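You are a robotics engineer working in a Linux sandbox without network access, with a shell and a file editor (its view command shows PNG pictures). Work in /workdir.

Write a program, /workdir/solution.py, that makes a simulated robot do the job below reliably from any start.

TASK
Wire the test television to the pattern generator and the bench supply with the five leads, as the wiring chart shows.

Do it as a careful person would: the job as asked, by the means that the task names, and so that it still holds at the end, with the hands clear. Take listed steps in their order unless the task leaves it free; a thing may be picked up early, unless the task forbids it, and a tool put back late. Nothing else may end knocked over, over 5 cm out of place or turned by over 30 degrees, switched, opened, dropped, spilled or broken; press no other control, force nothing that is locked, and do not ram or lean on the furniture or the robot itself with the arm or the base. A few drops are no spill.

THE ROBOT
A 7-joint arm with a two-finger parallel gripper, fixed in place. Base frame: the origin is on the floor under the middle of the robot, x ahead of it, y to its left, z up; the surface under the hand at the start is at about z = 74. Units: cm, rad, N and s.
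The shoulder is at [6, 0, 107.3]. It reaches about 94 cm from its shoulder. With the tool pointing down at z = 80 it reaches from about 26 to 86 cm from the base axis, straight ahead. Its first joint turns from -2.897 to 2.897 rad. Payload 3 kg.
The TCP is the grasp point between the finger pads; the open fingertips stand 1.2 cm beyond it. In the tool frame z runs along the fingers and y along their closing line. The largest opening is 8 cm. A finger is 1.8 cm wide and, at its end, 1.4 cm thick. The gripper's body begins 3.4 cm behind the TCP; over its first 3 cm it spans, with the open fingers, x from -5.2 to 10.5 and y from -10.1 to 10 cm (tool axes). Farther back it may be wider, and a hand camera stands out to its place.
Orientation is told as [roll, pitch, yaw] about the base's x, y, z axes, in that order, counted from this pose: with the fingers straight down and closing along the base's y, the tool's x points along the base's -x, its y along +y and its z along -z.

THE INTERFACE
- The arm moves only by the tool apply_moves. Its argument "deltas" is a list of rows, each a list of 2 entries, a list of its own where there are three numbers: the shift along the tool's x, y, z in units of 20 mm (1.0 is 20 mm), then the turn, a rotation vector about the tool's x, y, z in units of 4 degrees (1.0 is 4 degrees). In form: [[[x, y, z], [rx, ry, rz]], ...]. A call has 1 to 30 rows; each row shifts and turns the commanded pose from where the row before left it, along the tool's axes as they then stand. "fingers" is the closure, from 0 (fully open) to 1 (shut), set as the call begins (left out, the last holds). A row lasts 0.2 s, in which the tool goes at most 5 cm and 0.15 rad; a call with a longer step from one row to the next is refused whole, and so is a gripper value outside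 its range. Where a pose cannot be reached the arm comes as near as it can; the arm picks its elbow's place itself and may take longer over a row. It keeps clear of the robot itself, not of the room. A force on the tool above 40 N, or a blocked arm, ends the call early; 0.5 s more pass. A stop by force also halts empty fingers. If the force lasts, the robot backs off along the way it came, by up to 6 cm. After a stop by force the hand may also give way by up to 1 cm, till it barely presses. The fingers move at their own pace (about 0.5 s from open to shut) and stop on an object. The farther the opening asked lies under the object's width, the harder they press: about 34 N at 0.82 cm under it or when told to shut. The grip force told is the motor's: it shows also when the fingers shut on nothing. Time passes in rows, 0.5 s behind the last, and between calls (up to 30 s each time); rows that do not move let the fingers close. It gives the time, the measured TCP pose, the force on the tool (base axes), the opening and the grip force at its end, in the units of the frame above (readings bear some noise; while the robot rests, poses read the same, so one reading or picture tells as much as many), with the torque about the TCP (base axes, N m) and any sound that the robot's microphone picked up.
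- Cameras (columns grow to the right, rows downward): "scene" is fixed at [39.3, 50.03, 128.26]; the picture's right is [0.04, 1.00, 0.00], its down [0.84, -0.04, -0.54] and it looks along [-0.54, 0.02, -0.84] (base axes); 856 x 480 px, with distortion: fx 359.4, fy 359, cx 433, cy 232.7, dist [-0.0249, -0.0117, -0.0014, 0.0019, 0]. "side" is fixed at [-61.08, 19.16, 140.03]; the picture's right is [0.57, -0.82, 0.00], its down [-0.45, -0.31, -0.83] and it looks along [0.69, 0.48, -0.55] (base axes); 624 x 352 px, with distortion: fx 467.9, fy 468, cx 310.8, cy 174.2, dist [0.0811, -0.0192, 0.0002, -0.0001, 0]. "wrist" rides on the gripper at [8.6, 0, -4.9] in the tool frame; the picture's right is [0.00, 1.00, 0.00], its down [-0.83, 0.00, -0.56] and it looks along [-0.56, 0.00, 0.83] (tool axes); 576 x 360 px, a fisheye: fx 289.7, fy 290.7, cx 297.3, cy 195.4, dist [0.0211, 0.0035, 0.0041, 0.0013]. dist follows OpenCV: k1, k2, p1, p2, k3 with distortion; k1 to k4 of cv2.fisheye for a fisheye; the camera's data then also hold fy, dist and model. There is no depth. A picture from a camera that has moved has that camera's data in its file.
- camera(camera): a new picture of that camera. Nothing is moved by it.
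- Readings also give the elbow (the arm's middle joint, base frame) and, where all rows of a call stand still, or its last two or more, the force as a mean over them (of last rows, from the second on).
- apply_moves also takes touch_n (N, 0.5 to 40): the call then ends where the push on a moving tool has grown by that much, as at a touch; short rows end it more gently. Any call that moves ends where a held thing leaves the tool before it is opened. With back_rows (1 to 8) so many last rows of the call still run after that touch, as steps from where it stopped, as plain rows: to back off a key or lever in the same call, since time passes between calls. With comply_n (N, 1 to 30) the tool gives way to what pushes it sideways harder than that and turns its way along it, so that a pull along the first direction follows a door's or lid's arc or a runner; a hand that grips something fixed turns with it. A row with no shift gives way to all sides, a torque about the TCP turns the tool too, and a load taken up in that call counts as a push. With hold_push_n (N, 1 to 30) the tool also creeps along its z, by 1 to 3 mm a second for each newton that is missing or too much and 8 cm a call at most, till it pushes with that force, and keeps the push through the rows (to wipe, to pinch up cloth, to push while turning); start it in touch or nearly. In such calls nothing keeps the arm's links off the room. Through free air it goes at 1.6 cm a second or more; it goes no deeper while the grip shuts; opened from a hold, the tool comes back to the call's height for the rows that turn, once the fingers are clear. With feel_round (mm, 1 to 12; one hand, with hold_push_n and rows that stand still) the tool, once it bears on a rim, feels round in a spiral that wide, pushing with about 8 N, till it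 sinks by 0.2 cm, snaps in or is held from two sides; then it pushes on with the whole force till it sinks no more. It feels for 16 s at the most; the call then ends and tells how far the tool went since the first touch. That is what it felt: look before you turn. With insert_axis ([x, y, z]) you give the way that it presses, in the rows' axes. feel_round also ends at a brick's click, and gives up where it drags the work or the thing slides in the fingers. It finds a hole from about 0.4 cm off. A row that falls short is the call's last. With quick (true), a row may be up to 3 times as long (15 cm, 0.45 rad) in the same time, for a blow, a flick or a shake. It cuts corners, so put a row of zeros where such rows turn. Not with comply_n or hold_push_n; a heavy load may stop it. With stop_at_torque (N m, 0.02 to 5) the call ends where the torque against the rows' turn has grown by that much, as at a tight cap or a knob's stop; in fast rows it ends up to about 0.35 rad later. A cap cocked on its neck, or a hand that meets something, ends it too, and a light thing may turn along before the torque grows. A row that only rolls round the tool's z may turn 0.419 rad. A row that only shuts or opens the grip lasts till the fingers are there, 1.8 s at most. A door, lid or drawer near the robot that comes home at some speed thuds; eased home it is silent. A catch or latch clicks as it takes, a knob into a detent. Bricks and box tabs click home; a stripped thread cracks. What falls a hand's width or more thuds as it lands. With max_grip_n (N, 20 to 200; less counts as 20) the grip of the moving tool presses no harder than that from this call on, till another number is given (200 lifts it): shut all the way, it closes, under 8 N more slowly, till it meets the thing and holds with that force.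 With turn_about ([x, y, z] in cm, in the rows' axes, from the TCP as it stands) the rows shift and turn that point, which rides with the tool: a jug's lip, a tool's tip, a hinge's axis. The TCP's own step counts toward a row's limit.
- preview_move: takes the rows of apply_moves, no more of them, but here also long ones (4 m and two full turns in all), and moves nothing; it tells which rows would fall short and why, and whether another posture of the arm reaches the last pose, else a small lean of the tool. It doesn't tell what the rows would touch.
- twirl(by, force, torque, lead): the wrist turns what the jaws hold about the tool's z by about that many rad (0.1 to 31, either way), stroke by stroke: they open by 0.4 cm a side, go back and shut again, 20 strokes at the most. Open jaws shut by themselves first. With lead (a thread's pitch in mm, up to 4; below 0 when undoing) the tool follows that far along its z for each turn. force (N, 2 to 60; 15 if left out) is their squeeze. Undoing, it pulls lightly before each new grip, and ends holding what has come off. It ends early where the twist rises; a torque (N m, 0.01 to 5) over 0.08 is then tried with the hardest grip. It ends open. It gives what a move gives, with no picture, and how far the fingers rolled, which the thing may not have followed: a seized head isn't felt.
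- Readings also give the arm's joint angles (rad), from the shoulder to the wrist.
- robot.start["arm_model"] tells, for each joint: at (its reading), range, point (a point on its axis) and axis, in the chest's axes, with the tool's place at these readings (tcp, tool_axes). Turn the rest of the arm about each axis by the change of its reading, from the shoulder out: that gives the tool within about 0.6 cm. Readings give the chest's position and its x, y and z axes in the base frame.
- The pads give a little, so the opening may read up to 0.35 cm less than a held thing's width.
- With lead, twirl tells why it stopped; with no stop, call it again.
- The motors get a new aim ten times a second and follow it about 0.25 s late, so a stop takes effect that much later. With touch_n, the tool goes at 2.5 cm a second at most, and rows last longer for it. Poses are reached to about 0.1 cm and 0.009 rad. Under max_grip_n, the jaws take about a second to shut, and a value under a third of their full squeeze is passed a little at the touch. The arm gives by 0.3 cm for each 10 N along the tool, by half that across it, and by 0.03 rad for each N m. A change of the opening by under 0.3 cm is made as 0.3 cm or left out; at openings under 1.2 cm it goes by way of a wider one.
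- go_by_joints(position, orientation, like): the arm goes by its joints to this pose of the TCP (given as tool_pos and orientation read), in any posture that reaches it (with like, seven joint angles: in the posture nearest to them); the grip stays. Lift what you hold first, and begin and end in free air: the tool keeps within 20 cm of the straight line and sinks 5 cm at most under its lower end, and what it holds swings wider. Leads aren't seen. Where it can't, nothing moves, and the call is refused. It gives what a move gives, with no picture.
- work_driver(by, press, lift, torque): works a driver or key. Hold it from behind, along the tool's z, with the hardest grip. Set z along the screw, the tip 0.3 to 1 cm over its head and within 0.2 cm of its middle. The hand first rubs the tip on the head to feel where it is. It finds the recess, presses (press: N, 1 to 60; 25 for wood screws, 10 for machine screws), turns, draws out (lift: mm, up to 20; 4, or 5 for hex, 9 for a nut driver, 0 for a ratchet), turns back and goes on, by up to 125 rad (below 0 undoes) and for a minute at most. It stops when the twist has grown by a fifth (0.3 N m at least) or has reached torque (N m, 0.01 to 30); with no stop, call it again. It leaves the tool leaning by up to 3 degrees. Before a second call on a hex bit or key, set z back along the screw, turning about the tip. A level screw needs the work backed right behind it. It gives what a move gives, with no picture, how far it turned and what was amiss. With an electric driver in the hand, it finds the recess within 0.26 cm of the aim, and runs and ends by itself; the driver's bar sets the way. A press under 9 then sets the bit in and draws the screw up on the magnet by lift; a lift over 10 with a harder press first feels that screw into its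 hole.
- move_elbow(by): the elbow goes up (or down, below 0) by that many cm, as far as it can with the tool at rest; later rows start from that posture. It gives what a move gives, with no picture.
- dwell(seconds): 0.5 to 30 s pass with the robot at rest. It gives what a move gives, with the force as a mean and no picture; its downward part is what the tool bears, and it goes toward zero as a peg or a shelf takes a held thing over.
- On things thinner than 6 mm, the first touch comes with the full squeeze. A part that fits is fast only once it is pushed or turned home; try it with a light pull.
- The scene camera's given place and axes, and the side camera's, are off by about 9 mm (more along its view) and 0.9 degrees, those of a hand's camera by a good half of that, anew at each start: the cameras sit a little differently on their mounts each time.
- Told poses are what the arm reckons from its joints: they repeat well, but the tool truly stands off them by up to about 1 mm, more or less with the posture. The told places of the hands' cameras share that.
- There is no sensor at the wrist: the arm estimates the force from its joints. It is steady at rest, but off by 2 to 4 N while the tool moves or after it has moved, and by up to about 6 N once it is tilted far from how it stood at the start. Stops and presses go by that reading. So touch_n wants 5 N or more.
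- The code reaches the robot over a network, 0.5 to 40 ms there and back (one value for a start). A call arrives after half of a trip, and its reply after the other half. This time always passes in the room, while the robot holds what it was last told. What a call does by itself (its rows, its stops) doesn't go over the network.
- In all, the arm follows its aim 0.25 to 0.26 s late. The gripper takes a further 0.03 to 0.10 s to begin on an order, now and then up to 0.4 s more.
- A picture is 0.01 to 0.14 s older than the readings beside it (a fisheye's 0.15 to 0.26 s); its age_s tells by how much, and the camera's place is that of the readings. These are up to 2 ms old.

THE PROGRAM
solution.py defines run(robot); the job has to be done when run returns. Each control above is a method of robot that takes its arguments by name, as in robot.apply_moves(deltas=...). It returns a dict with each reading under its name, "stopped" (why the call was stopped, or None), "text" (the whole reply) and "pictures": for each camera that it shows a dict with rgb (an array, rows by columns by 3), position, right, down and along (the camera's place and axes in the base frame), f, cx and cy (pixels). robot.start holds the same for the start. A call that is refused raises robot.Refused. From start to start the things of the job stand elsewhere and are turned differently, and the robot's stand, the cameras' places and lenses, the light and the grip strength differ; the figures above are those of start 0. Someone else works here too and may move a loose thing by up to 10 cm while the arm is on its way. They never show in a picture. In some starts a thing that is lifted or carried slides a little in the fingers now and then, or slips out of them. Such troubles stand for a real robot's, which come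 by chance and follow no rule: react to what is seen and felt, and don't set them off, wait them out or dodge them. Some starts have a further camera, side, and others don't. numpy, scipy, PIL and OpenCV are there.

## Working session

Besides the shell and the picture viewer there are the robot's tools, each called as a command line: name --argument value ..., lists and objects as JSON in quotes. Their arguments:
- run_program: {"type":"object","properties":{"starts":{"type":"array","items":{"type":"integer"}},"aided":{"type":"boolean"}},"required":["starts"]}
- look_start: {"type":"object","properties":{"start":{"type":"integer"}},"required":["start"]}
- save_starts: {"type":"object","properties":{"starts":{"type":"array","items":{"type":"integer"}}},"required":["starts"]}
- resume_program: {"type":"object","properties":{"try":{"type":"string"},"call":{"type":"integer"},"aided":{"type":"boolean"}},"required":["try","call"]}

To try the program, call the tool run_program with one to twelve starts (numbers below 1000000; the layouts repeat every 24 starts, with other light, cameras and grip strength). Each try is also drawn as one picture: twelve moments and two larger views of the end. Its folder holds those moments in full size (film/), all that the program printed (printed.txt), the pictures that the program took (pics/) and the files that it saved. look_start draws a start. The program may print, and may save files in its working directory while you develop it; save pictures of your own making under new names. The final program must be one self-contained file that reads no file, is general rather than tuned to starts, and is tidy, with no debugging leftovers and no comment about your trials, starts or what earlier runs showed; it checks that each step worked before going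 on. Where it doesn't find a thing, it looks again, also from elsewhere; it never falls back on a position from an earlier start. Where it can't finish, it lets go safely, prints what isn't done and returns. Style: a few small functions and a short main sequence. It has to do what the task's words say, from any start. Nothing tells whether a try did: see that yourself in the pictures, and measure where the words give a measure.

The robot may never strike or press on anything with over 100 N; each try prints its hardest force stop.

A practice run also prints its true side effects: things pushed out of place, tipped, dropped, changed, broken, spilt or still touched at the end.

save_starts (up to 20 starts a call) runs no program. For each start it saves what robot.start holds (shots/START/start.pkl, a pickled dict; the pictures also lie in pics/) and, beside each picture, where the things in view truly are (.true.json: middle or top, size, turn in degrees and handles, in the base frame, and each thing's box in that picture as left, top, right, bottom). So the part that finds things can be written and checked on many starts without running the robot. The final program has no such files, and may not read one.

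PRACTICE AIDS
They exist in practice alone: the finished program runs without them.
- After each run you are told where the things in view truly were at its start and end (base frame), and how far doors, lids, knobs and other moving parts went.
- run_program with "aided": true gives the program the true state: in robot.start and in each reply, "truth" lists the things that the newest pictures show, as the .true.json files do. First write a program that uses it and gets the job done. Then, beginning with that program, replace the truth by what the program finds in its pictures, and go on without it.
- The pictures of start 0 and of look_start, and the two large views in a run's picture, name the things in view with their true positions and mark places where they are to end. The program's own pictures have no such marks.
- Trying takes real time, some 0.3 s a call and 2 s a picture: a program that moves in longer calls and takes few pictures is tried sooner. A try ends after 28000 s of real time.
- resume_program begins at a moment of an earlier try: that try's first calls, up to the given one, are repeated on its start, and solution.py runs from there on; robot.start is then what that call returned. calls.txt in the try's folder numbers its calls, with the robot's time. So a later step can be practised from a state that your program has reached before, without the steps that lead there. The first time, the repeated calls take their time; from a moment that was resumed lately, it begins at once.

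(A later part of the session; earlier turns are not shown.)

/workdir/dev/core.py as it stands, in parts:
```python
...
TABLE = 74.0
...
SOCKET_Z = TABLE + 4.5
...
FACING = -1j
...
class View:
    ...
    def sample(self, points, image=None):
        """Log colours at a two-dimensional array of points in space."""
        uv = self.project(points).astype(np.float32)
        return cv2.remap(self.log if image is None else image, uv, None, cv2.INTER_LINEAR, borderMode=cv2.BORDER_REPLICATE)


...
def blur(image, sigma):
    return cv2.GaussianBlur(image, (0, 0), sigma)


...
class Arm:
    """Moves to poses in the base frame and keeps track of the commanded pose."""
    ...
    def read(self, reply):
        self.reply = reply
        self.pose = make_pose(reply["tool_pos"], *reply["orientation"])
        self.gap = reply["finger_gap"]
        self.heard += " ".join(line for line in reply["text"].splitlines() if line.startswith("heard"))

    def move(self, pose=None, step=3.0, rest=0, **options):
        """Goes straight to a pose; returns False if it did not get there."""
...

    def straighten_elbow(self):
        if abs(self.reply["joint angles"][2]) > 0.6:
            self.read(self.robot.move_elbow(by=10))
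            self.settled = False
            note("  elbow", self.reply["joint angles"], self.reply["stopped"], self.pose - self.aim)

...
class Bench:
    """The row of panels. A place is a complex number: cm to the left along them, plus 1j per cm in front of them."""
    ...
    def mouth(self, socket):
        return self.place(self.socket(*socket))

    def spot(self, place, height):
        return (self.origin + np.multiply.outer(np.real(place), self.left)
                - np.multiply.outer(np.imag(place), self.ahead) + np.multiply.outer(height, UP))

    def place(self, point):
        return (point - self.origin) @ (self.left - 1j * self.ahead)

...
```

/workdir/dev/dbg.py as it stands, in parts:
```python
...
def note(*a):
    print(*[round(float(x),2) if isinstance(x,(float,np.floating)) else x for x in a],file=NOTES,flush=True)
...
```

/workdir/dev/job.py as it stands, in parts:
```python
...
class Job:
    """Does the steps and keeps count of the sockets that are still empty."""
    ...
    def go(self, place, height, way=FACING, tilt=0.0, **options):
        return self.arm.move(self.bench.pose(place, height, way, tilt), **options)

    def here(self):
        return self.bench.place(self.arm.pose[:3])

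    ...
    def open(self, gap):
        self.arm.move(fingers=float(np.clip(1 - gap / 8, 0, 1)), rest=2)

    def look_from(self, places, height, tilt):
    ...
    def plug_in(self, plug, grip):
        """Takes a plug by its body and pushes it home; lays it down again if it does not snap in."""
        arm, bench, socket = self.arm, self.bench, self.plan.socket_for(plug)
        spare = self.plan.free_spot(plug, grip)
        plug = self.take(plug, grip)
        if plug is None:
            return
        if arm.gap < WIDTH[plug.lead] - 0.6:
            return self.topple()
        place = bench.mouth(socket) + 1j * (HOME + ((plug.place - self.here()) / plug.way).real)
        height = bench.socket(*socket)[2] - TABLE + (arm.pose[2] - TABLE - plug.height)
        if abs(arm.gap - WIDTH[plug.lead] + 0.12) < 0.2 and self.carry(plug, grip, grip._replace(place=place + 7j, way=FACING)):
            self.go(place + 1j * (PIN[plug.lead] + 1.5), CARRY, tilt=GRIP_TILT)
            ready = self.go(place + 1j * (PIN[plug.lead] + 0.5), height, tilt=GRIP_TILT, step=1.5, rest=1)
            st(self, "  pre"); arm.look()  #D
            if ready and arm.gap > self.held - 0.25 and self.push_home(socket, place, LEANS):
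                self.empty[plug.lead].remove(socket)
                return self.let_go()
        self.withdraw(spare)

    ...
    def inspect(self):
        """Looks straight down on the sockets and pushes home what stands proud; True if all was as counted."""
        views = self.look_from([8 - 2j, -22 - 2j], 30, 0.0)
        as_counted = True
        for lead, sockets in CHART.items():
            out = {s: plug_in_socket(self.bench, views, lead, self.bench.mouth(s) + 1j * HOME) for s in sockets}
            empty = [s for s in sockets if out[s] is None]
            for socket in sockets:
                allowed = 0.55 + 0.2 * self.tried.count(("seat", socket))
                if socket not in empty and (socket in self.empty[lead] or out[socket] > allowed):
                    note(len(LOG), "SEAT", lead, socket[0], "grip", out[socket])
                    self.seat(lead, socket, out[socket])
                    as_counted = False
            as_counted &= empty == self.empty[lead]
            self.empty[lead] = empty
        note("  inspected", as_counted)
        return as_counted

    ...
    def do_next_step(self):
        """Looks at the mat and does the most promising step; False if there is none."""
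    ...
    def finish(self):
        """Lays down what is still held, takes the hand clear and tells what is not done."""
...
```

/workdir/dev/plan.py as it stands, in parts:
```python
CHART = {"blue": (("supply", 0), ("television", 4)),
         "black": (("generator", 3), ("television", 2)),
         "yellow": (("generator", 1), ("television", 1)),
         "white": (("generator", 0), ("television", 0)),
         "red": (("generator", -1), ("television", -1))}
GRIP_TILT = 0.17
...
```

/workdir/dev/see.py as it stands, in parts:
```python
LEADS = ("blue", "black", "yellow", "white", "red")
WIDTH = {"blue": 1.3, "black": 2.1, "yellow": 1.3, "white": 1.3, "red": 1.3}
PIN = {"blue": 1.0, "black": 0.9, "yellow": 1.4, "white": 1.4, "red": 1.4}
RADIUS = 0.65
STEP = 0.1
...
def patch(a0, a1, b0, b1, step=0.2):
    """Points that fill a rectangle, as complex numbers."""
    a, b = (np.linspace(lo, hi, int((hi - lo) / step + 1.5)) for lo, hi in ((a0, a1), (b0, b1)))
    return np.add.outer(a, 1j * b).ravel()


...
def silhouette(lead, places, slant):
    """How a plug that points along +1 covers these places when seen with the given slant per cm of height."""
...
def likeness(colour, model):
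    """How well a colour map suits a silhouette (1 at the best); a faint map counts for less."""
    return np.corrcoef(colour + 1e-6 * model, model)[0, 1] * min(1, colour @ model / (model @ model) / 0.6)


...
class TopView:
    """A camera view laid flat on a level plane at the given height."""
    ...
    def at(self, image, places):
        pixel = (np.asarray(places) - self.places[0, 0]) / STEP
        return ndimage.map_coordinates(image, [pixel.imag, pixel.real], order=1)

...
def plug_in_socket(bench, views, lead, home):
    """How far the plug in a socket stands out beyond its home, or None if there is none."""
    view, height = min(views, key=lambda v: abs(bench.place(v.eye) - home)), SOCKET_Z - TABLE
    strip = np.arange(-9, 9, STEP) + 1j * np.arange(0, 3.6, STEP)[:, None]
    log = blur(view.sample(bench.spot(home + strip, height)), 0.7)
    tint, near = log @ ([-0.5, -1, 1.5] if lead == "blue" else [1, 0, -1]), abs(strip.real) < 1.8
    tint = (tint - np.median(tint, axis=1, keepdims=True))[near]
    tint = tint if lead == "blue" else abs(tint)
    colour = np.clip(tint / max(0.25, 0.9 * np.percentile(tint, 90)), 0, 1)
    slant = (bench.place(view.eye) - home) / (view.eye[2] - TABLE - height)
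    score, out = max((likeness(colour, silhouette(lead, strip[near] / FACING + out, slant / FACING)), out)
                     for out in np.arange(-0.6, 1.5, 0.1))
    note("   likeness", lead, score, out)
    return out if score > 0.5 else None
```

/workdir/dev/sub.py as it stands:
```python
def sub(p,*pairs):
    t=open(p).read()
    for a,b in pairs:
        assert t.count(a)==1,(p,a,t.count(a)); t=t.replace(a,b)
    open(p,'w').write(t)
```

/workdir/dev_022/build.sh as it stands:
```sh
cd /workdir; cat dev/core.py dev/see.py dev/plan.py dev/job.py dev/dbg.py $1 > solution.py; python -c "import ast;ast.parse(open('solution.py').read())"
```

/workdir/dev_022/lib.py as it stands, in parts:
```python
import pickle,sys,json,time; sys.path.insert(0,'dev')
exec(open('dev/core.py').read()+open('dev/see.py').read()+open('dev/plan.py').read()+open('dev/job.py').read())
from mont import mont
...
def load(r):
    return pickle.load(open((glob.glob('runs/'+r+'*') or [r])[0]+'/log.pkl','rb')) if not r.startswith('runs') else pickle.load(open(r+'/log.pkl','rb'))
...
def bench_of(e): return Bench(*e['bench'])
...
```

View /workdir/v/m.png

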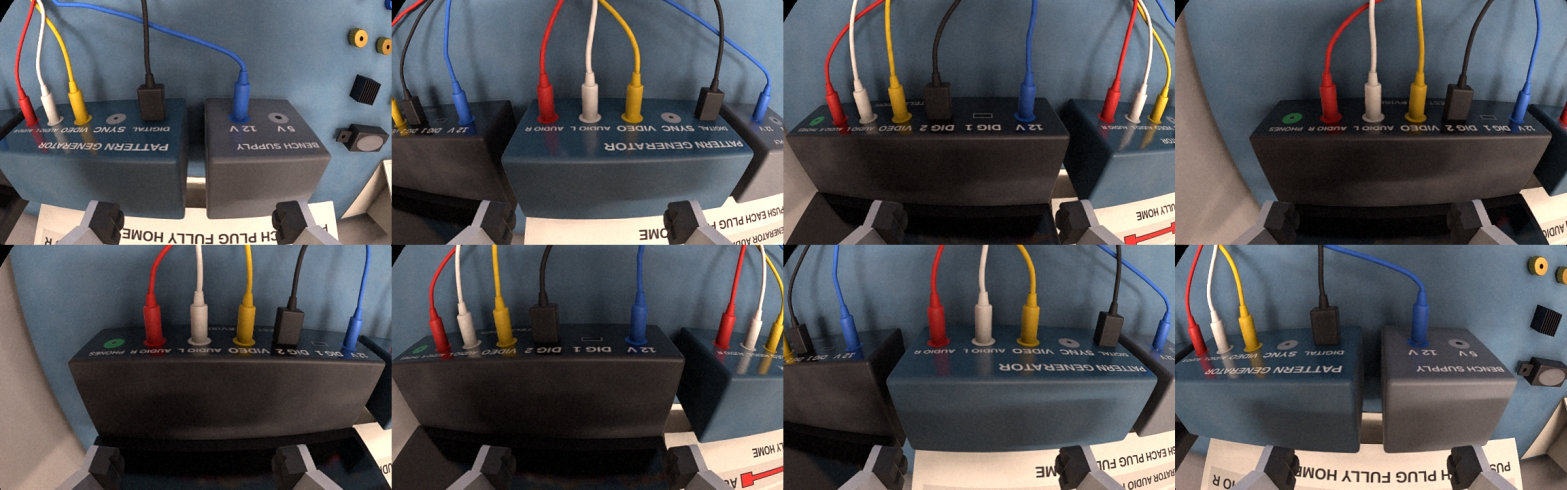

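```bash
cd /workdir && cat > dev/t15.py <<'E'
exec(open('dev/lib.py').read())
def meas(bench, views, lead, home, lo=0.6):
    view, height = min(views, key=lambda v: abs(bench.place(v.eye) - home)), SOCKET_Z - TABLE
    strip = np.arange(-9, 9, STEP) + 1j * np.arange(lo, 3.6, STEP/2)[:, None]
    log = blur(view.sample(bench.spot(home + strip, height)), 0.7)
    tint, near = log @ ([-0.5, -1, 1.5] if lead == "blue" else [1, 0, -1]), abs(strip.real) < 1.8
    tint = (tint - np.median(tint, axis=1, keepdims=True))[near]
    tint = tint if lead == "blue" else abs(tint)
    colour = np.clip(tint / max(0.25, 0.9 * np.percentile(tint, 90)), 0, 1)
    slant = (bench.place(view.eye) - home) / (view.eye[2] - TABLE - height)
    return max((likeness(colour, silhouette(lead, strip[near] / FACING + out, slant / FACING)), out) for out in np.arange(-0.6, 1.5, 0.04))
L=pickle.load(open('runs/029_start118/log.pkl','rb'))
for lo in (0,0.6):
  for k in range(0,16,4):
    b=bench_of(L[k]); vs=[view(e) for e in L[k:k+4]]
    a=np.array([meas(b,vs,l,b.mouth(s)+1.5j,lo) for l in CHART for s in CHART[l]]); print(lo,k,a[:,1],a[:,0].min().round(2))
E
python dev/t15.py
```

```text
0 0 [ 0.16 -0.04 -0.36 -0.16 -0.08 -0.04  0.   -0.04 -0.08  0.  ] 0.91
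0 4 [ 0.2  -0.04 -0.28 -0.16 -0.08  0.    0.    0.   -0.08  0.04] 0.92
0 8 [ 0.12  0.04 -0.4  -0.12  0.    0.04  0.12  0.08  0.04  0.12] 0.89
0 12 [ 0.   -0.04 -0.32 -0.2  -0.08 -0.12  0.   -0.08 -0.04 -0.04] 0.91
0.6 0 [ 0.16 -0.04 -0.32 -0.16 -0.08 -0.04  0.04 -0.04 -0.08  0.  ] 0.9
0.6 4 [ 0.2  -0.04 -0.28 -0.16 -0.08  0.    0.    0.   -0.08  0.04] 0.9
0.6 8 [ 0.12  0.04 -0.4  -0.12  0.    0.04  0.12  0.12  0.04  0.12] 0.86
0.6 12 [ 0.   -0.04 -0.28 -0.2  -0.08 -0.08  0.04 -0.08 -0.04 -0.04] 0.91
```

```bash
cd /workdir && python - <<'E'
exec(open('dev/sub.py').read())
sub('dev/job.py',("views = self.look_from([8 - 2j, -22 - 2j], 30, 0.0)","views = self.look_from(np.array([15, 0, -16, -27]) - 1j, 15, 0.0)"),
 ("allowed = 0.55 + 0.2 * self","allowed = 0.15 + 0.2 * self"))
sub('dev/see.py',("for out in np.arange(-0.6, 1.5, 0.1))","for out in np.arange(-0.6, 1.5, 0.04))"),
 ("    return out if score > 0.5 else None",'    return out + 0.2 * (lead == "black") if score > 0.5 else None'))
E
cat > dev/t16a.py <<'E'
# collects the close views of all plug_in steps
exec(open('dev/lib.py').read())
import re
D=[]
for r in sorted(sum((glob.glob('runs/'+p+'*') for p in ('016','017','022','028')),[])):
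    L=pickle.load(open(r+'/log.pkl','rb')); t=open(r+'/notes.txt').read()
    for s in re.split(r'\n(?=\d+ [A-Z_]+ )',t)[1:]:
        w=s.split('\n')[0].split()
        if w[1]!='PLUG_IN' or '  pre' not in s: continue
        i=int(w[0])
        while L[i]['tag']!='check_plug': i+=1
        e=L[i]; b=bench_of(e); z=complex(w[3].strip('()')); way=FACING*np.exp(1j*(e['pose'][5]-b.yaw))
        D.append(dict(run=r[5:],i=int(w[0]),lead=w[2],place=z,way=way,rocks=s.count('  rock'),snap='snap' in s,e=e,close=re.search(r'  close (.*)',s).group(1)))
pickle.dump(D,open('v/close.pkl','wb')); print(len(D))
E
python dev/t16a.py
cat > dev/t16.py <<'E'
exec(open('dev/lib.py').read())
from multiprocessing import Pool
def lift(pitch): return 1.5*abs(np.sin(pitch))+RADIUS*(np.cos(pitch)-1)+max(0,1.1*np.sin(pitch)-0.4*np.cos(pitch))
def sil(lead, places, slant, pitch):
    up = np.linspace(-RADIUS, RADIUS + 6 * abs(pitch), 13 + int(30 * abs(pitch)))[:, None]
    z = places + slant * up
    side = (z.real + 1j * (up - lift(pitch))) * np.exp(1j * pitch)
    radial = np.hypot(z.imag, side.imag)
    girth = np.maximum(abs(z.imag) - WIDTH[lead] / 2, abs(side.imag) - RADIUS) if lead == "black" else radial - RADIUS
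    body = np.maximum(abs(side.real) - 1.5, girth)
    tail = np.maximum(side.real, radial - np.interp(side.real, [-2.6, -2.4, -1.5], [0.22, 0.36, 0.45]))
    return np.clip(0.5 - np.minimum(body, tail).min(0) / 0.3, 0, 1)
def fit(self, lead, place, way, pitch):
    window = patch(-3.2, 3.0, -1.8, 1.8, 0.15)
    model = sil(lead, window, self.at(self.slant, [place])[0] / way, pitch)
    shown = self.at(self.hidden[lead], place + way * window) < 0.5
    window, model = window[shown], model[shown]
    def pose(x): return place + way * complex(*x[:2]), way * np.exp(1j * x[2])
    def misfit(x):
        centre, axis = pose(x)
        return self.at(self.colours[lead], centre + axis * window) - x[3] * model
    f = least_squares(misfit, [0, 0, 0, 0.9], max_nfev=15, ftol=1e-3)
    return *pose(f.x), likeness(f.fun + f.x[3] * model, model)
PS=np.arange(-0.3,0.71,0.1)
def one(d):
    e=d['e']; b=bench_of(e); near=TopView(b,view(e),complex(d['place'].real-8,max(0.4,d['place'].imag-8)),16+16j)
    p,w,_=near.fit(d['lead'],d['place'],d['way'])
    F=[fit(near,d['lead'],p,w,t) for t in PS]; s=np.array([f[2] for f in F]); k=s.argmax()
    t=PS[k]+(0.1*0.5*(s[k-1]-s[k+1])/(s[k-1]-2*s[k]+s[k+1]) if 0<k<len(s)-1 else 0)
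    return t,s[k],s[3],((F[k][0]-d['place'])/d['way']).real
D=pickle.load(open('v/close.pkl','rb')); R=np.array(Pool(2).map(one,D)); pickle.dump(R,open('v/close_r.pkl','wb'))
good=np.array([d['snap'] and not d['rocks'] for d in D])
for l in LEADS:
    m=good&np.array([d['lead']==l for d in D]); print(l,m.sum(),np.percentile(R[m,0],[0,2,10,50,90,98,100]),'gain',np.percentile(R[m,1]-R[m,2],[50,90,100]))
for d,r,g in zip(D,R,good):
    if not g: print(d['run'],d['i'],d['lead'],d['rocks'],d['snap'],r,d['close'])
E
time python dev/t16.py
```

```text
497
blue 94 [-0.03 -0.02  0.01  0.04  0.11  0.13  0.15] gain [0.   0.   0.02]
black 92 [-0.3  -0.3  -0.3  -0.3  -0.07 -0.01  0.07] gain [0.01 0.02 0.05]
yellow 97 [-0.02 -0.    0.02  0.06  0.09  0.11  0.11] gain [0. 0. 0.]
white 92 [0.06 0.07 0.1  0.21 0.35 0.36 0.37] gain [0.01 0.03 0.12]
red 96 [-0.    0.    0.01  0.06  0.09  0.12  0.15] gain [0.   0.   0.01]
016_start50 61 black 3 False [-0.19  0.92  0.92 -0.24] (-0.12+0.06j) 0.84 0.94
017_start60 52 black 2 True [-0.3   0.86  0.83 -0.55] (-0.39+0.07j) 0.41 0.86
017_start64 65 black 1 True [-0.3   0.97  0.96 -0.25] (0.03-0.25j) -0.12 0.97
017_start65 55 white 1 False [0.27 0.95 0.93 0.09] -0.06j 0.18 0.92
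017_start65 59 blue 2 False [0.04 0.98 0.98 0.11] (0.13-0.09j) -0.21 0.99
017_start68 63 white 1 True [0.05 0.96 0.96 0.03] (0.04+0.09j) 0.67 0.98
017_start69 62 white 1 True [ 0.27  0.96  0.91 -0.14] (0.04+0.28j) -1.68 0.96
017_start70 96 blue 1 True [0.25 0.96 0.94 0.21] (0.19-0.12j) 0.8 0.95
022_start90 59 black 0 False [-0.18  0.69  0.68 -0.07] (-0.33-0.04j) 1.54 0.76
022_start91 88 black 3 False [-0.09  0.95  0.95 -0.14] (-0.06+0.07j) -0.16 0.95
022_start91 92 black 3 False [-0.09  0.92  0.91 -0.23] (0.07-0.13j) 1.87 0.92
022_start91 96 black 3 False [ 0.09  0.93  0.92 -0.29] (-0.02+0.05j) -3.28 0.94
022_start91 100 black 2 False [ 0.28  0.9   0.9  -0.29] (-0.07+0.01j) -5.13 0.91
022_start91 155 black 0 False [-0.3   0.89  0.87 -0.17] (-0.17-0.04j) 1.99 0.95
022_start93 45 black 1 False [-0.15  0.97  0.96  0.03] (0.03-0.04j) 0.72 0.97
022_start94 60 blue 3 False [ 0.05  0.96  0.96 -0.07] (0.02-0.03j) -0.48 0.96
022_start95 65 blue 3 False [-0.05  0.98  0.98  0.25] (0.23+0.07j) -0.78 0.98
022_start95 71 white 3 True [0.36 0.95 0.9  0.  ] (-0+0.01j) -0.9 0.91
028_start110 52 blue 5 False [0.08 0.98 0.97 0.01] (0.04+0.08j) -2.19 0.98
028_start110 60 blue 5 False [-0.02  0.79  0.79  0.13] (0.15+0.27j) -6.87 0.79
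028_start110 64 blue 5 False [ 0.39  0.93  0.86 -0.25] (0.02+0.06j) -3.87 0.88
028_start110 68 blue 2 False [ 0.37  0.94  0.88 -0.02] (0.08+0.25j) -10.93 0.89
028_start110 94 blue 2 False [0.19 0.9  0.88 0.12] (0.11+0.23j) -10.87 0.89
028_start110 103 blue 0 False [-0.02  0.69  0.69 -0.07] (-0.1+0.39j) -10.0 0.7
028_start110 107 blue 5 True [0.3  0.94 0.91 0.17] (0.24-0.11j) -0.95 0.92
028_start114 41 yellow 1 True [0.04 0.99 0.99 0.27] (0.33+0.15j) 0.48 0.99
real	0m22.784s
user	0m41.697s
sys	0m1.931s
```

```bash
cd /workdir; sh dev/mkres.sh 028_start110 59
cat > dev/e10.py <<'E'

def tr(job,tag,lead='blue'):
    arm=job.arm; rep=arm.robot.camera(camera='wrist'); b=job.bench; p=job.here()
    T=[t for t in rep['truth'] if t['name'].startswith(lead) and t['name'].endswith('plug')]
    t=min(T,key=lambda t:abs(b.place(np.array(t['centre']))-p)) if T else None
    note('  TRUTH',tag,'tcp',arm.pose[2]-TABLE,'F',np.round(arm.reply['force']),'gap',arm.gap,'ff',arm.reply['finger_force'],t and ('h',round(t['centre'][2]-TABLE,2),'tilt',t['tilt'],'yaw',t['yaw']))
def grasp(self,grip):
    arm=self.arm; tr(self,'above')
    self.go(grip.place, grip.height + 2, grip.way, grip.tilt, step=2)
    self.go(grip.place, 2.15, grip.way, grip.tilt, step=0.3, touch_n=6); tr(self,'down')
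    self.open(WIDTH['blue']-0.15); tr(self,'light')
    self.go(grip.place, 1.6, grip.way, grip.tilt, step=0.15, rest=1); tr(self,'half')
    self.go(grip.place, 1.1, grip.way, grip.tilt, step=0.15, rest=1); tr(self,'pressed')
    arm.move(fingers=1.0, rest=4); tr(self,'shut'); self.held=arm.gap
    return True
Job.grasp=grasp
ph=Job.push_home
def push_home(self,*a):
    tr(self,'pre'); r=ph(self,*a); tr(self,'post'); return r
Job.push_home=push_home
def main(robot):
    e=pickle.load(open('/workdir/runs/028_start110/log.pkl','rb'))[59]
    arm=Arm(robot); arm.mount=e['mount']; arm.balance=e['balance']; job=Job(arm,Bench(*e['bench'])); TRACK.append(job); job.empty=e['empty']
    job.do_next_step(); job.finish()
E
python - <<'E'
exec(open('dev/sub.py').read())
sub('dev/job.py',('''            ready = self.go(place + 1j * (PIN[plug.lead] + 0.5), height, tilt=GRIP_TILT, step=1.5, rest=1)
''','''            ready = self.arm.settle_at(bench.pose(place + 1j * (PIN[plug.lead] + 0.5), height, tilt=GRIP_TILT))
'''.replace("self.arm.settle","arm.settle")))
sub('dev/core.py',('''    def straighten_elbow(self):
''','''    def settle_at(self, pose):
        """Goes to a pose, and once more if the readings show it off; returns False if it did not get there."""
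        self.move(pose, step=1.5, rest=1)
        if not self.reply["stopped"] and np.linalg.norm((self.pose - pose)[:3]) > 0.15:
            note("  settle", (self.pose - pose)[:3])
            self.aim = self.pose
            self.move(pose, step=1.5, rest=1)
        return self.settled

    def straighten_elbow(self):
'''))
E
sh dev/build.sh dev/e10.py
```

```text
335 620.5 s camera
```

```bash
cd /workdir && wc -l dev/*.py && cat dev/e10.py
```

```text
     5 dev/_res.py
    38 dev/base.py
    27 dev/cam.py
    10 dev/ch.py
   339 dev/core.py
   282 dev/core_old.py
    24 dev/dbg.py
    16 dev/e1.py
    24 dev/e10.py
    29 dev/e2.py
    19 dev/e3.py
    37 dev/e4.py
    25 dev/e4lib.py
    41 dev/e5.py
    17 dev/e6.py
    18 dev/e7.py
    13 dev/e8.py
     6 dev/e8b.py
    10 dev/e9.py
    24 dev/ev.py
     5 dev/final.py
    11 dev/ins.py
   290 dev/job.py
   353 dev/job_009.py
    32 dev/lib.py
    16 dev/mont.py
    10 dev/ov.py
     7 dev/pic.py
     9 dev/pitch.py
   255 dev/plan.py
    10 dev/pre.py
    13 dev/res.py
   169 dev/see.py
     1 dev/skew.py
     5 dev/sub.py
    18 dev/t1.py
    10 dev/t10.py
     8 dev/t11.py
    13 dev/t12.py
    29 dev/t13.py
    24 dev/t14.py
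    16 dev/t15.py
    36 dev/t16.py
    14 dev/t16a.py
    19 dev/t2.py
     5 dev/t3.py
    55 dev/t4.py
    21 dev/t5.py
    15 dev/t6.py
    25 dev/t7.py
    25 dev/t8.py
    16 dev/t9.py
  2539 total

def tr(job,tag,lead='blue'):
    arm=job.arm; rep=arm.robot.camera(camera='wrist'); b=job.bench; p=job.here()
    T=[t for t in rep['truth'] if t['name'].startswith(lead) and t['name'].endswith('plug')]
    t=min(T,key=lambda t:abs(b.place(np.array(t['centre']))-p)) if T else None
    note('  TRUTH',tag,'tcp',arm.pose[2]-TABLE,'F',np.round(arm.reply['force']),'gap',arm.gap,'ff',arm.reply['finger_force'],t and ('h',round(t['centre'][2]-TABLE,2),'tilt',t['tilt'],'yaw',t['yaw']))
def grasp(self,grip):
    arm=self.arm; tr(self,'above')
    self.go(grip.place, grip.height + 2, grip.way, grip.tilt, step=2)
    self.go(grip.place, 2.15, grip.way, grip.tilt, step=0.3, touch_n=6); tr(self,'down')
    self.open(WIDTH['blue']-0.15); tr(self,'light')
    self.go(grip.place, 1.6, grip.way, grip.tilt, step=0.15, rest=1); tr(self,'half')
    self.go(grip.place, 1.1, grip.way, grip.tilt, step=0.15, rest=1); tr(self,'pressed')
    arm.move(fingers=1.0, rest=4); tr(self,'shut'); self.held=arm.gap
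    return True
Job.grasp=grasp
ph=Job.push_home
def push_home(self,*a):
    tr(self,'pre'); r=ph(self,*a); tr(self,'post'); return r
Job.push_home=push_home
def main(robot):
    e=pickle.load(open('/workdir/runs/028_start110/log.pkl','rb'))[59]
    arm=Arm(robot); arm.mount=e['mount']; arm.balance=e['balance']; job=Job(arm,Bench(*e['bench'])); TRACK.append(job); job.empty=e['empty']
    job.do_next_step(); job.finish()
```

```bash
cd /workdir && cat dev/job.py
```

```text
CARRY = 8.5
HOME = 1.5
MOST_STEPS = 60
LEANS = (0, 0.08, -0.08, 0.16, 0.25, 0.33)


class Job:
    """Does the steps and keeps count of the sockets that are still empty."""

    def __init__(self, arm, bench):
        self.arm, self.bench = arm, bench
        self.empty = {lead: list(sockets) for lead, sockets in CHART.items()}
        self.tried = []

    def go(self, place, height, way=FACING, tilt=0.0, **options):
        return self.arm.move(self.bench.pose(place, height, way, tilt), **options)

    def here(self):
        return self.bench.place(self.arm.pose[:3])

    def repeats(self):
        """How often the latest step was tried before."""
        return self.tried.count(self.tried[-1]) - 1 if self.tried else 0

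    def rise(self, height):
        self.arm.shift(max(0, TABLE + height - self.arm.aim[2]) * UP)

    def open(self, gap):
        self.arm.move(fingers=float(np.clip(1 - gap / 8, 0, 1)), rest=2)

    def look_from(self, places, height, tilt):
        self.rise(14)
        views = []
        for place in sorted(places, key=lambda p: abs(p - self.here())):
            if abs(self.arm.reply["joint angles"][2]) > 1.3:
                self.go(-10 + 24j, 32, fingers=0.0)
                self.arm.unwind()
            self.go(place, height, tilt=tilt, rest=1, fingers=0.0)
            self.arm.straighten_elbow()
            views.append(self.arm.look())
        return views

    def look_down(self, attempt):
        """Looks down on both halves of the bench, from other places on later attempts."""
        aside = (0, 4 + 3j, -4 + 5j, 6 - 1j, 8j)[attempt % 5]
        views = self.look_from([12 + 12j + aside, -26 + 13j + aside], 34, -0.38)
        self.plan = Plan(self.bench, Mat(self.bench, views), self.empty, self.tried)

    def check_plug(self, plug):
        """Looks at a plug from close by; gives it as it lies now, or None if it is not there."""
        corner = complex(plug.place.real - 8, max(0.4, plug.place.imag - 8))
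        near = TopView(self.bench, self.arm.look(), corner, 16 + 16j, plug.height)
        place, way, score = near.fit(plug.lead, *near.fit(plug.lead, plug.place, plug.way)[:2])
        shift = (place - plug.place) / plug.way
        note("  close", np.round(shift, 2), np.degrees(np.angle(way / plug.way)), score)
        if score < 0.6 or abs(shift) > 1.5:
            return None
        return plug._replace(place=place, way=way) if abs(shift) > 0.5 and score > 0.9 else plug

    def grasp(self, grip):
        """Comes down gently on a grip and shuts the fingers; True if they hold something of the right size."""
        arm = self.arm
        self.go(grip.place, grip.height + 2, grip.way, grip.tilt, step=2)
        self.go(*grip[:4], step=0.3, touch_n=6)
        st(self, "  down")
        if arm.pose[2] > TABLE + grip.height + 0.3:
            return False
        arm.move(fingers=1.0, rest=4)
        st(self, "  shut")
        self.held = arm.gap
        if not (0.9 < arm.gap < 2.4 if grip.opening > 1.5 else 0.1 < arm.gap < 0.5):
            self.open(grip.opening)
            return False
        return True

    def take(self, plug, grip):
        """Closes the fingers on a plug or its cord; gives the plug as last seen, or None if it is not held."""
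        self.go(grip.place, 16, grip.way, grip.tilt, fingers=1 - grip.opening / 8)
        if not self.go(grip.place, CARRY, grip.way, grip.tilt, rest=1):
            return None
        if grip.opening > 1.5:
            seen = self.check_plug(plug)
            if seen is None and self.repeats() % 2 == 0:
                return None
            if seen and seen is not plug:
                spin = seen.way / plug.way
                grip, plug = grip._replace(place=seen.place + (grip.place - plug.place) * spin, way=grip.way * spin), seen
        return plug if self.grasp(grip) else None

    def carry(self, plug, grip, target):
        """Draws a held plug from under what may lie on it and brings it over the target; False if that failed."""
        back = grip._replace(place=self.here() - 2 * plug.way, height=grip.height + 0.8)
        if self.plan.fits(back):
            self.go(*back[:4], step=1.2)
        self.rise(CARRY)
        arrived = self.go(target.place, CARRY, target.way, target.tilt, step=2.5)
        st(self, "  carried")
        return arrived and self.arm.gap > self.held - 0.25

    def put_down(self):
        """Lowers what is still held to the mat and lets it go."""
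        if self.arm.gap > 0.1:
            self.arm.shift((TABLE + 3.5 - self.arm.aim[2]) * UP, step=1.5)
            self.arm.shift((TABLE + 1.8 - self.arm.aim[2]) * UP, step=0.3, touch_n=6)
        self.open(self.arm.gap + 1.2)

    def lay_free(self, plug, grip):
        target = self.plan.free_spot(plug, grip)
        if self.take(plug, grip):
            note("  target", np.round(target.place, 1), np.degrees(np.angle(target.way)))
            self.carry(plug, grip, target)
            self.put_down()

    def rake(self, plug, grip):
        """Hooks the shut fingers behind a cord or its plug and draws it along."""
        arm, (place, height, way, tilt, stroke) = self.arm, grip
        pull = -way * np.sign(tilt)
        along = self.bench.spot(pull, 0) - self.bench.origin
        if not self.go(place + 4 * pull, 14, way, tilt, fingers=1.0, rest=1):
            return
        self.go(place + 3 * pull, 6.5, way, tilt, step=2)
        self.go(place + 0.4 * pull, 3.3, way, tilt, step=1)
        for above, step in ((1, 0.3), (0.3, 0.3), (0, 0.08)):
            if not self.go(place, height + above, way, tilt, step=step, touch_n=6):
                break
        st(self, "  down")
        if arm.pose[2] < TABLE + 2.7:
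            arm.shift(stroke * along, step=0.5, rest=1, touch_n=15)
            st(self, "  raked")
            arm.shift(1.5 * UP - 0.7 * along)
        else:
            arm.shift(2 * UP + 2 * along)

    def rock(self, socket, tilt):
        """Eases off and tips the hand to a new tilt about the mouth of a socket."""
        arm, mouth = self.arm, self.bench.socket(*socket)
        swing = turn((-tilt - arm.pose[4]) * self.bench.left)
        position = mouth + swing @ (arm.pose[:3] - mouth) - 0.1 * self.bench.ahead
        arm.move(make_pose(position, 0, -tilt, self.bench.yaw), step=0.3, rest=1)

    def push_home(self, socket, place, leans):
        """Pushes the held plug in, feeling for the hole and rocking it where it binds; True once it snaps in."""
        arm, ahead = self.arm, self.bench.ahead
        arm.heard = ""
        for lean in leans:
            if lean:
                self.rock(socket, GRIP_TILT + lean)
                note("  rock", lean)
            arm.shift(((self.here() - place).imag + 0.3) * ahead, step=0.2, touch_n=6)
            arm.move(rest=4, hold_push_n=26, feel_round=4, insert_axis=(ahead @ tool_axes(arm.aim)).tolist())
            arm.aim = arm.pose
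            st(self, "  feel"); note("  short", np.round(self.here() - place, 2))
            if "snap" not in arm.heard and (self.here() - place).imag < 0.7:
                arm.shift(1.2 * ahead, step=0.1, touch_n=28)
                st(self, "  more"); note("  short", np.round(self.here() - place, 2))
            if "snap" in arm.heard or arm.gap < self.held - 0.25 or (self.here() - place).imag < -0.4:
                break
        return "snap" in arm.heard

    def let_go(self):
        self.open(self.arm.gap + 0.9)
        self.arm.shift(5 * UP - 1.5 * self.bench.ahead)

    def withdraw(self, spare):
        """Takes a plug that did not go in away from the sockets and lays it down."""
        if self.here().imag < 7:
            self.arm.shift(-3 * self.bench.ahead, step=1)
        if self.arm.gap > 0.1:
            self.rise(CARRY)
            self.go(spare.place, CARRY, spare.way, spare.tilt, step=2.5)
        self.put_down()

    def topple(self):
        """Gets a held flat plug off its edge: lets it roll with its cord's twist, and on a repeat brushes over it."""
        arm = self.arm
        arm.shift(2 * UP)
        self.open(3.2)
        if self.repeats() and arm.shift((TABLE + 2.7 - arm.aim[2]) * UP, step=0.3, touch_n=6):
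            for by in (3, -6):
                arm.shift(by * tool_axes(arm.aim)[:, 1], step=0.4, touch_n=8)

    def plug_in(self, plug, grip):
        """Takes a plug by its body and pushes it home; lays it down again if it does not snap in."""
        arm, bench, socket = self.arm, self.bench, self.plan.socket_for(plug)
        spare = self.plan.free_spot(plug, grip)
        plug = self.take(plug, grip)
        if plug is None:
            return
        if arm.gap < WIDTH[plug.lead] - 0.6:
            return self.topple()
        place = bench.mouth(socket) + 1j * (HOME + ((plug.place - self.here()) / plug.way).real)
        height = bench.socket(*socket)[2] - TABLE + (arm.pose[2] - TABLE - plug.height)
        if abs(arm.gap - WIDTH[plug.lead] + 0.12) < 0.2 and self.carry(plug, grip, grip._replace(place=place + 7j, way=FACING)):
            self.go(place + 1j * (PIN[plug.lead] + 1.5), CARRY, tilt=GRIP_TILT)
            ready = arm.settle_at(bench.pose(place + 1j * (PIN[plug.lead] + 0.5), height, tilt=GRIP_TILT))
            st(self, "  pre"); arm.look()  #D
            if ready and arm.gap > self.held - 0.25 and self.push_home(socket, place, LEANS):
                self.empty[plug.lead].remove(socket)
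                return self.let_go()
        self.withdraw(spare)

    def seat(self, lead, socket, out):
        """Takes a plug that stands proud of its socket and pushes it home; pulls it out if that fails twice."""
        self.tried.append(("seat", socket))
        place = self.bench.mouth(socket) + 1j * (HOME + 0.3)
        grip = Grip(place + 1j * out, SOCKET_Z - TABLE + 0.8, FACING, GRIP_TILT, WIDTH[lead] + 0.9)
        self.rise(14)
        self.go(grip.place + 2j, 14, tilt=GRIP_TILT, fingers=1 - grip.opening / 8)
        if not self.grasp(grip):
            return None
        if self.push_home(socket, place, LEANS[:3] if self.repeats() else [0]) or not self.repeats():
            return self.let_go()
        self.withdraw(grip._replace(place=place + 22j))

    def inspect(self):
        """Looks straight down on the sockets and pushes home what stands proud; True if all was as counted."""
        views = self.look_from(np.array([15, 0, -16, -27]) - 1j, 15, 0.0)
        as_counted = True
        for lead, sockets in CHART.items():
            out = {s: plug_in_socket(self.bench, views, lead, self.bench.mouth(s) + 1j * HOME) for s in sockets}
            empty = [s for s in sockets if out[s] is None]
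            for socket in sockets:
                allowed = 0.15 + 0.2 * self.tried.count(("seat", socket))
                if socket not in empty and (socket in self.empty[lead] or out[socket] > allowed):
                    note(len(LOG), "SEAT", lead, socket[0], "grip", out[socket])
                    self.seat(lead, socket, out[socket])
                    as_counted = False
            as_counted &= empty == self.empty[lead]
            self.empty[lead] = empty
        note("  inspected", as_counted)
        return as_counted

    def all_in(self):
        return not any(self.empty.values())

    def do_next_step(self):
        """Looks at the mat and does the most promising step; False if there is none."""
        for attempt in range(5):
            self.look_down(self.repeats() + attempt)
            note("t", self.arm.reply["clock"], " ".join(f"{p.lead[:3]}({p.place.real:.0f},{p.place.imag:.0f}){p.score:.2f}" for p in self.plan.plugs), self.plan.miscounted or "")
            in_doubt = any(("plug_in", s) in self.tried for lead in self.plan.miscounted for s in CHART[lead])
            mark = len(LOG)  #D
            if in_doubt and attempt == 0 and not self.inspect():
                return True
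            step = self.plan.choose()
            if step:
                _, action, plug, grip = step  #D
                note(mark, action.upper(), plug.lead, np.round(plug.place, 1), "grip", np.round((grip.place - plug.place) / plug.way, 1), grip.height, grip.tilt, grip.opening)
                self.tried.append((step.action, self.plan.socket_for(step.plug)))
                getattr(self, step.action)(step.plug, step.grip)
                return True
        return False

    def wire(self):
        """Goes on till a look at the sockets shows every plug home, or nothing is left to try."""
        for _ in range(MOST_STEPS):
            if self.all_in():
                if self.inspect():
                    return
            elif not self.do_next_step():
                return

    def finish(self):
        """Lays down what is still held, takes the hand clear and tells what is not done."""
        if self.arm.reply["finger_force"] > 10 and self.arm.gap > 0.1:
            self.withdraw(Grip(self.here().real + 22j, CARRY, FACING, GRIP_TILT, 0))
        self.rise(14)
        self.go(-8 + 20j, 30, rest=2, fingers=0.0)
        for lead, sockets in self.empty.items():
            for box, _ in sockets:
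                print(f"Not done: the {lead} lead is not plugged into the {box}.")


def run(robot):
    arm = Arm(robot)
    bench = survey(arm)
    if bench is None:
        print("Not done: the sockets were not found, so no lead is plugged in.")
        return
    job = Job(arm, bench)
    TRACK.append(job)  #D
    try:
        job.wire()
    except robot.Refused as reason:
        print("Stopped, as a move was refused:", reason)
        arm.aim = arm.pose
    job.finish()
    print("steps", len(job.tried))  #D
```

resume_program --try "028_start110" --call 335 --aided true

```text
start 110: the program ran to its end; ended at 688 s after 38 calls; force stops 0; side effects: none; picture: runs/030_start110/film.png
truly, at the start (base frame, cm): blue power lead middle [60.5, -7.4, 74.3]; blue power plug middle [59.5, 18.0, 74.6], turned 3.0 degrees; blue power plug middle [61.8, -32.9, 74.6], turned -177.0 degrees; black digital lead middle [67.5, -8.8, 74.3]; black digital plug middle [66.7, 16.6, 74.6], turned 2.0 degrees; black digital plug middle [68.2, -34.3, 74.6], turned -178.0 degrees; yellow video lead middle [52.0, -3.7, 74.3]; yellow video plug middle [50.1, 21.9, 74.6], turned 4.0 degrees; yellow video plug middle [53.8, -29.4, 74.6], turned -176.0 degrees; white audio lead middle [64.2, -18.2, 74.3]; white audio plug middle [64.3, 7.5, 74.6], turned 0.0 degrees; white audio plug middle [64.3, -43.9, 74.6], turned 180.0 degrees; red audio lead middle [51.1, -13.0, 74.3]; red audio plug middle [48.8, 12.6, 74.6], turned 5.0 degrees; red audio plug middle [53.6, -38.5, 74.6], turned -175.0 degrees; white spacer middle [54.7, 23.1, 74.6], turned 90.0 degrees
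truly, at the end (base frame, cm): blue power lead middle [61.4, -6.1, 75.7]; blue power plug middle [71.7, 9.4, 78.5], turned -90.0 degrees; blue power plug middle [71.6, -21.4, 78.6], turned -91.0 degrees; black digital lead middle [61.5, -12.8, 75.3]; black digital plug middle [71.6, 1.9, 78.3], turned -91.0 degrees; black digital plug middle [60.0, -35.8, 74.6], turned 146.0 degrees; yellow video lead middle [56.4, -9.5, 75.2]; yellow video plug middle [71.9, -5.5, 78.5], turned -91.0 degrees; yellow video plug middle [53.6, -30.9, 74.7], turned -178.0 degrees; white audio lead middle [57.5, -20.3, 75.2]; white audio plug middle [71.9, -9.2, 78.5], turned 89.0 degrees; white audio plug middle [53.2, -43.9, 74.7], turned -5.0 degrees; red audio lead middle [54.7, -18.4, 75.1]; red audio plug middle [71.9, -12.9, 78.5], turned -90.0 degrees; red audio plug middle [48.0, -40.0, 74.7], turned 169.0 degrees
Not done: the black lead is not plugged into the television.
Not done: the yellow lead is not plugged into the television.
Not done: the white lead is not plugged into the television.
Not done: the red lead is not plugged into the television.
```

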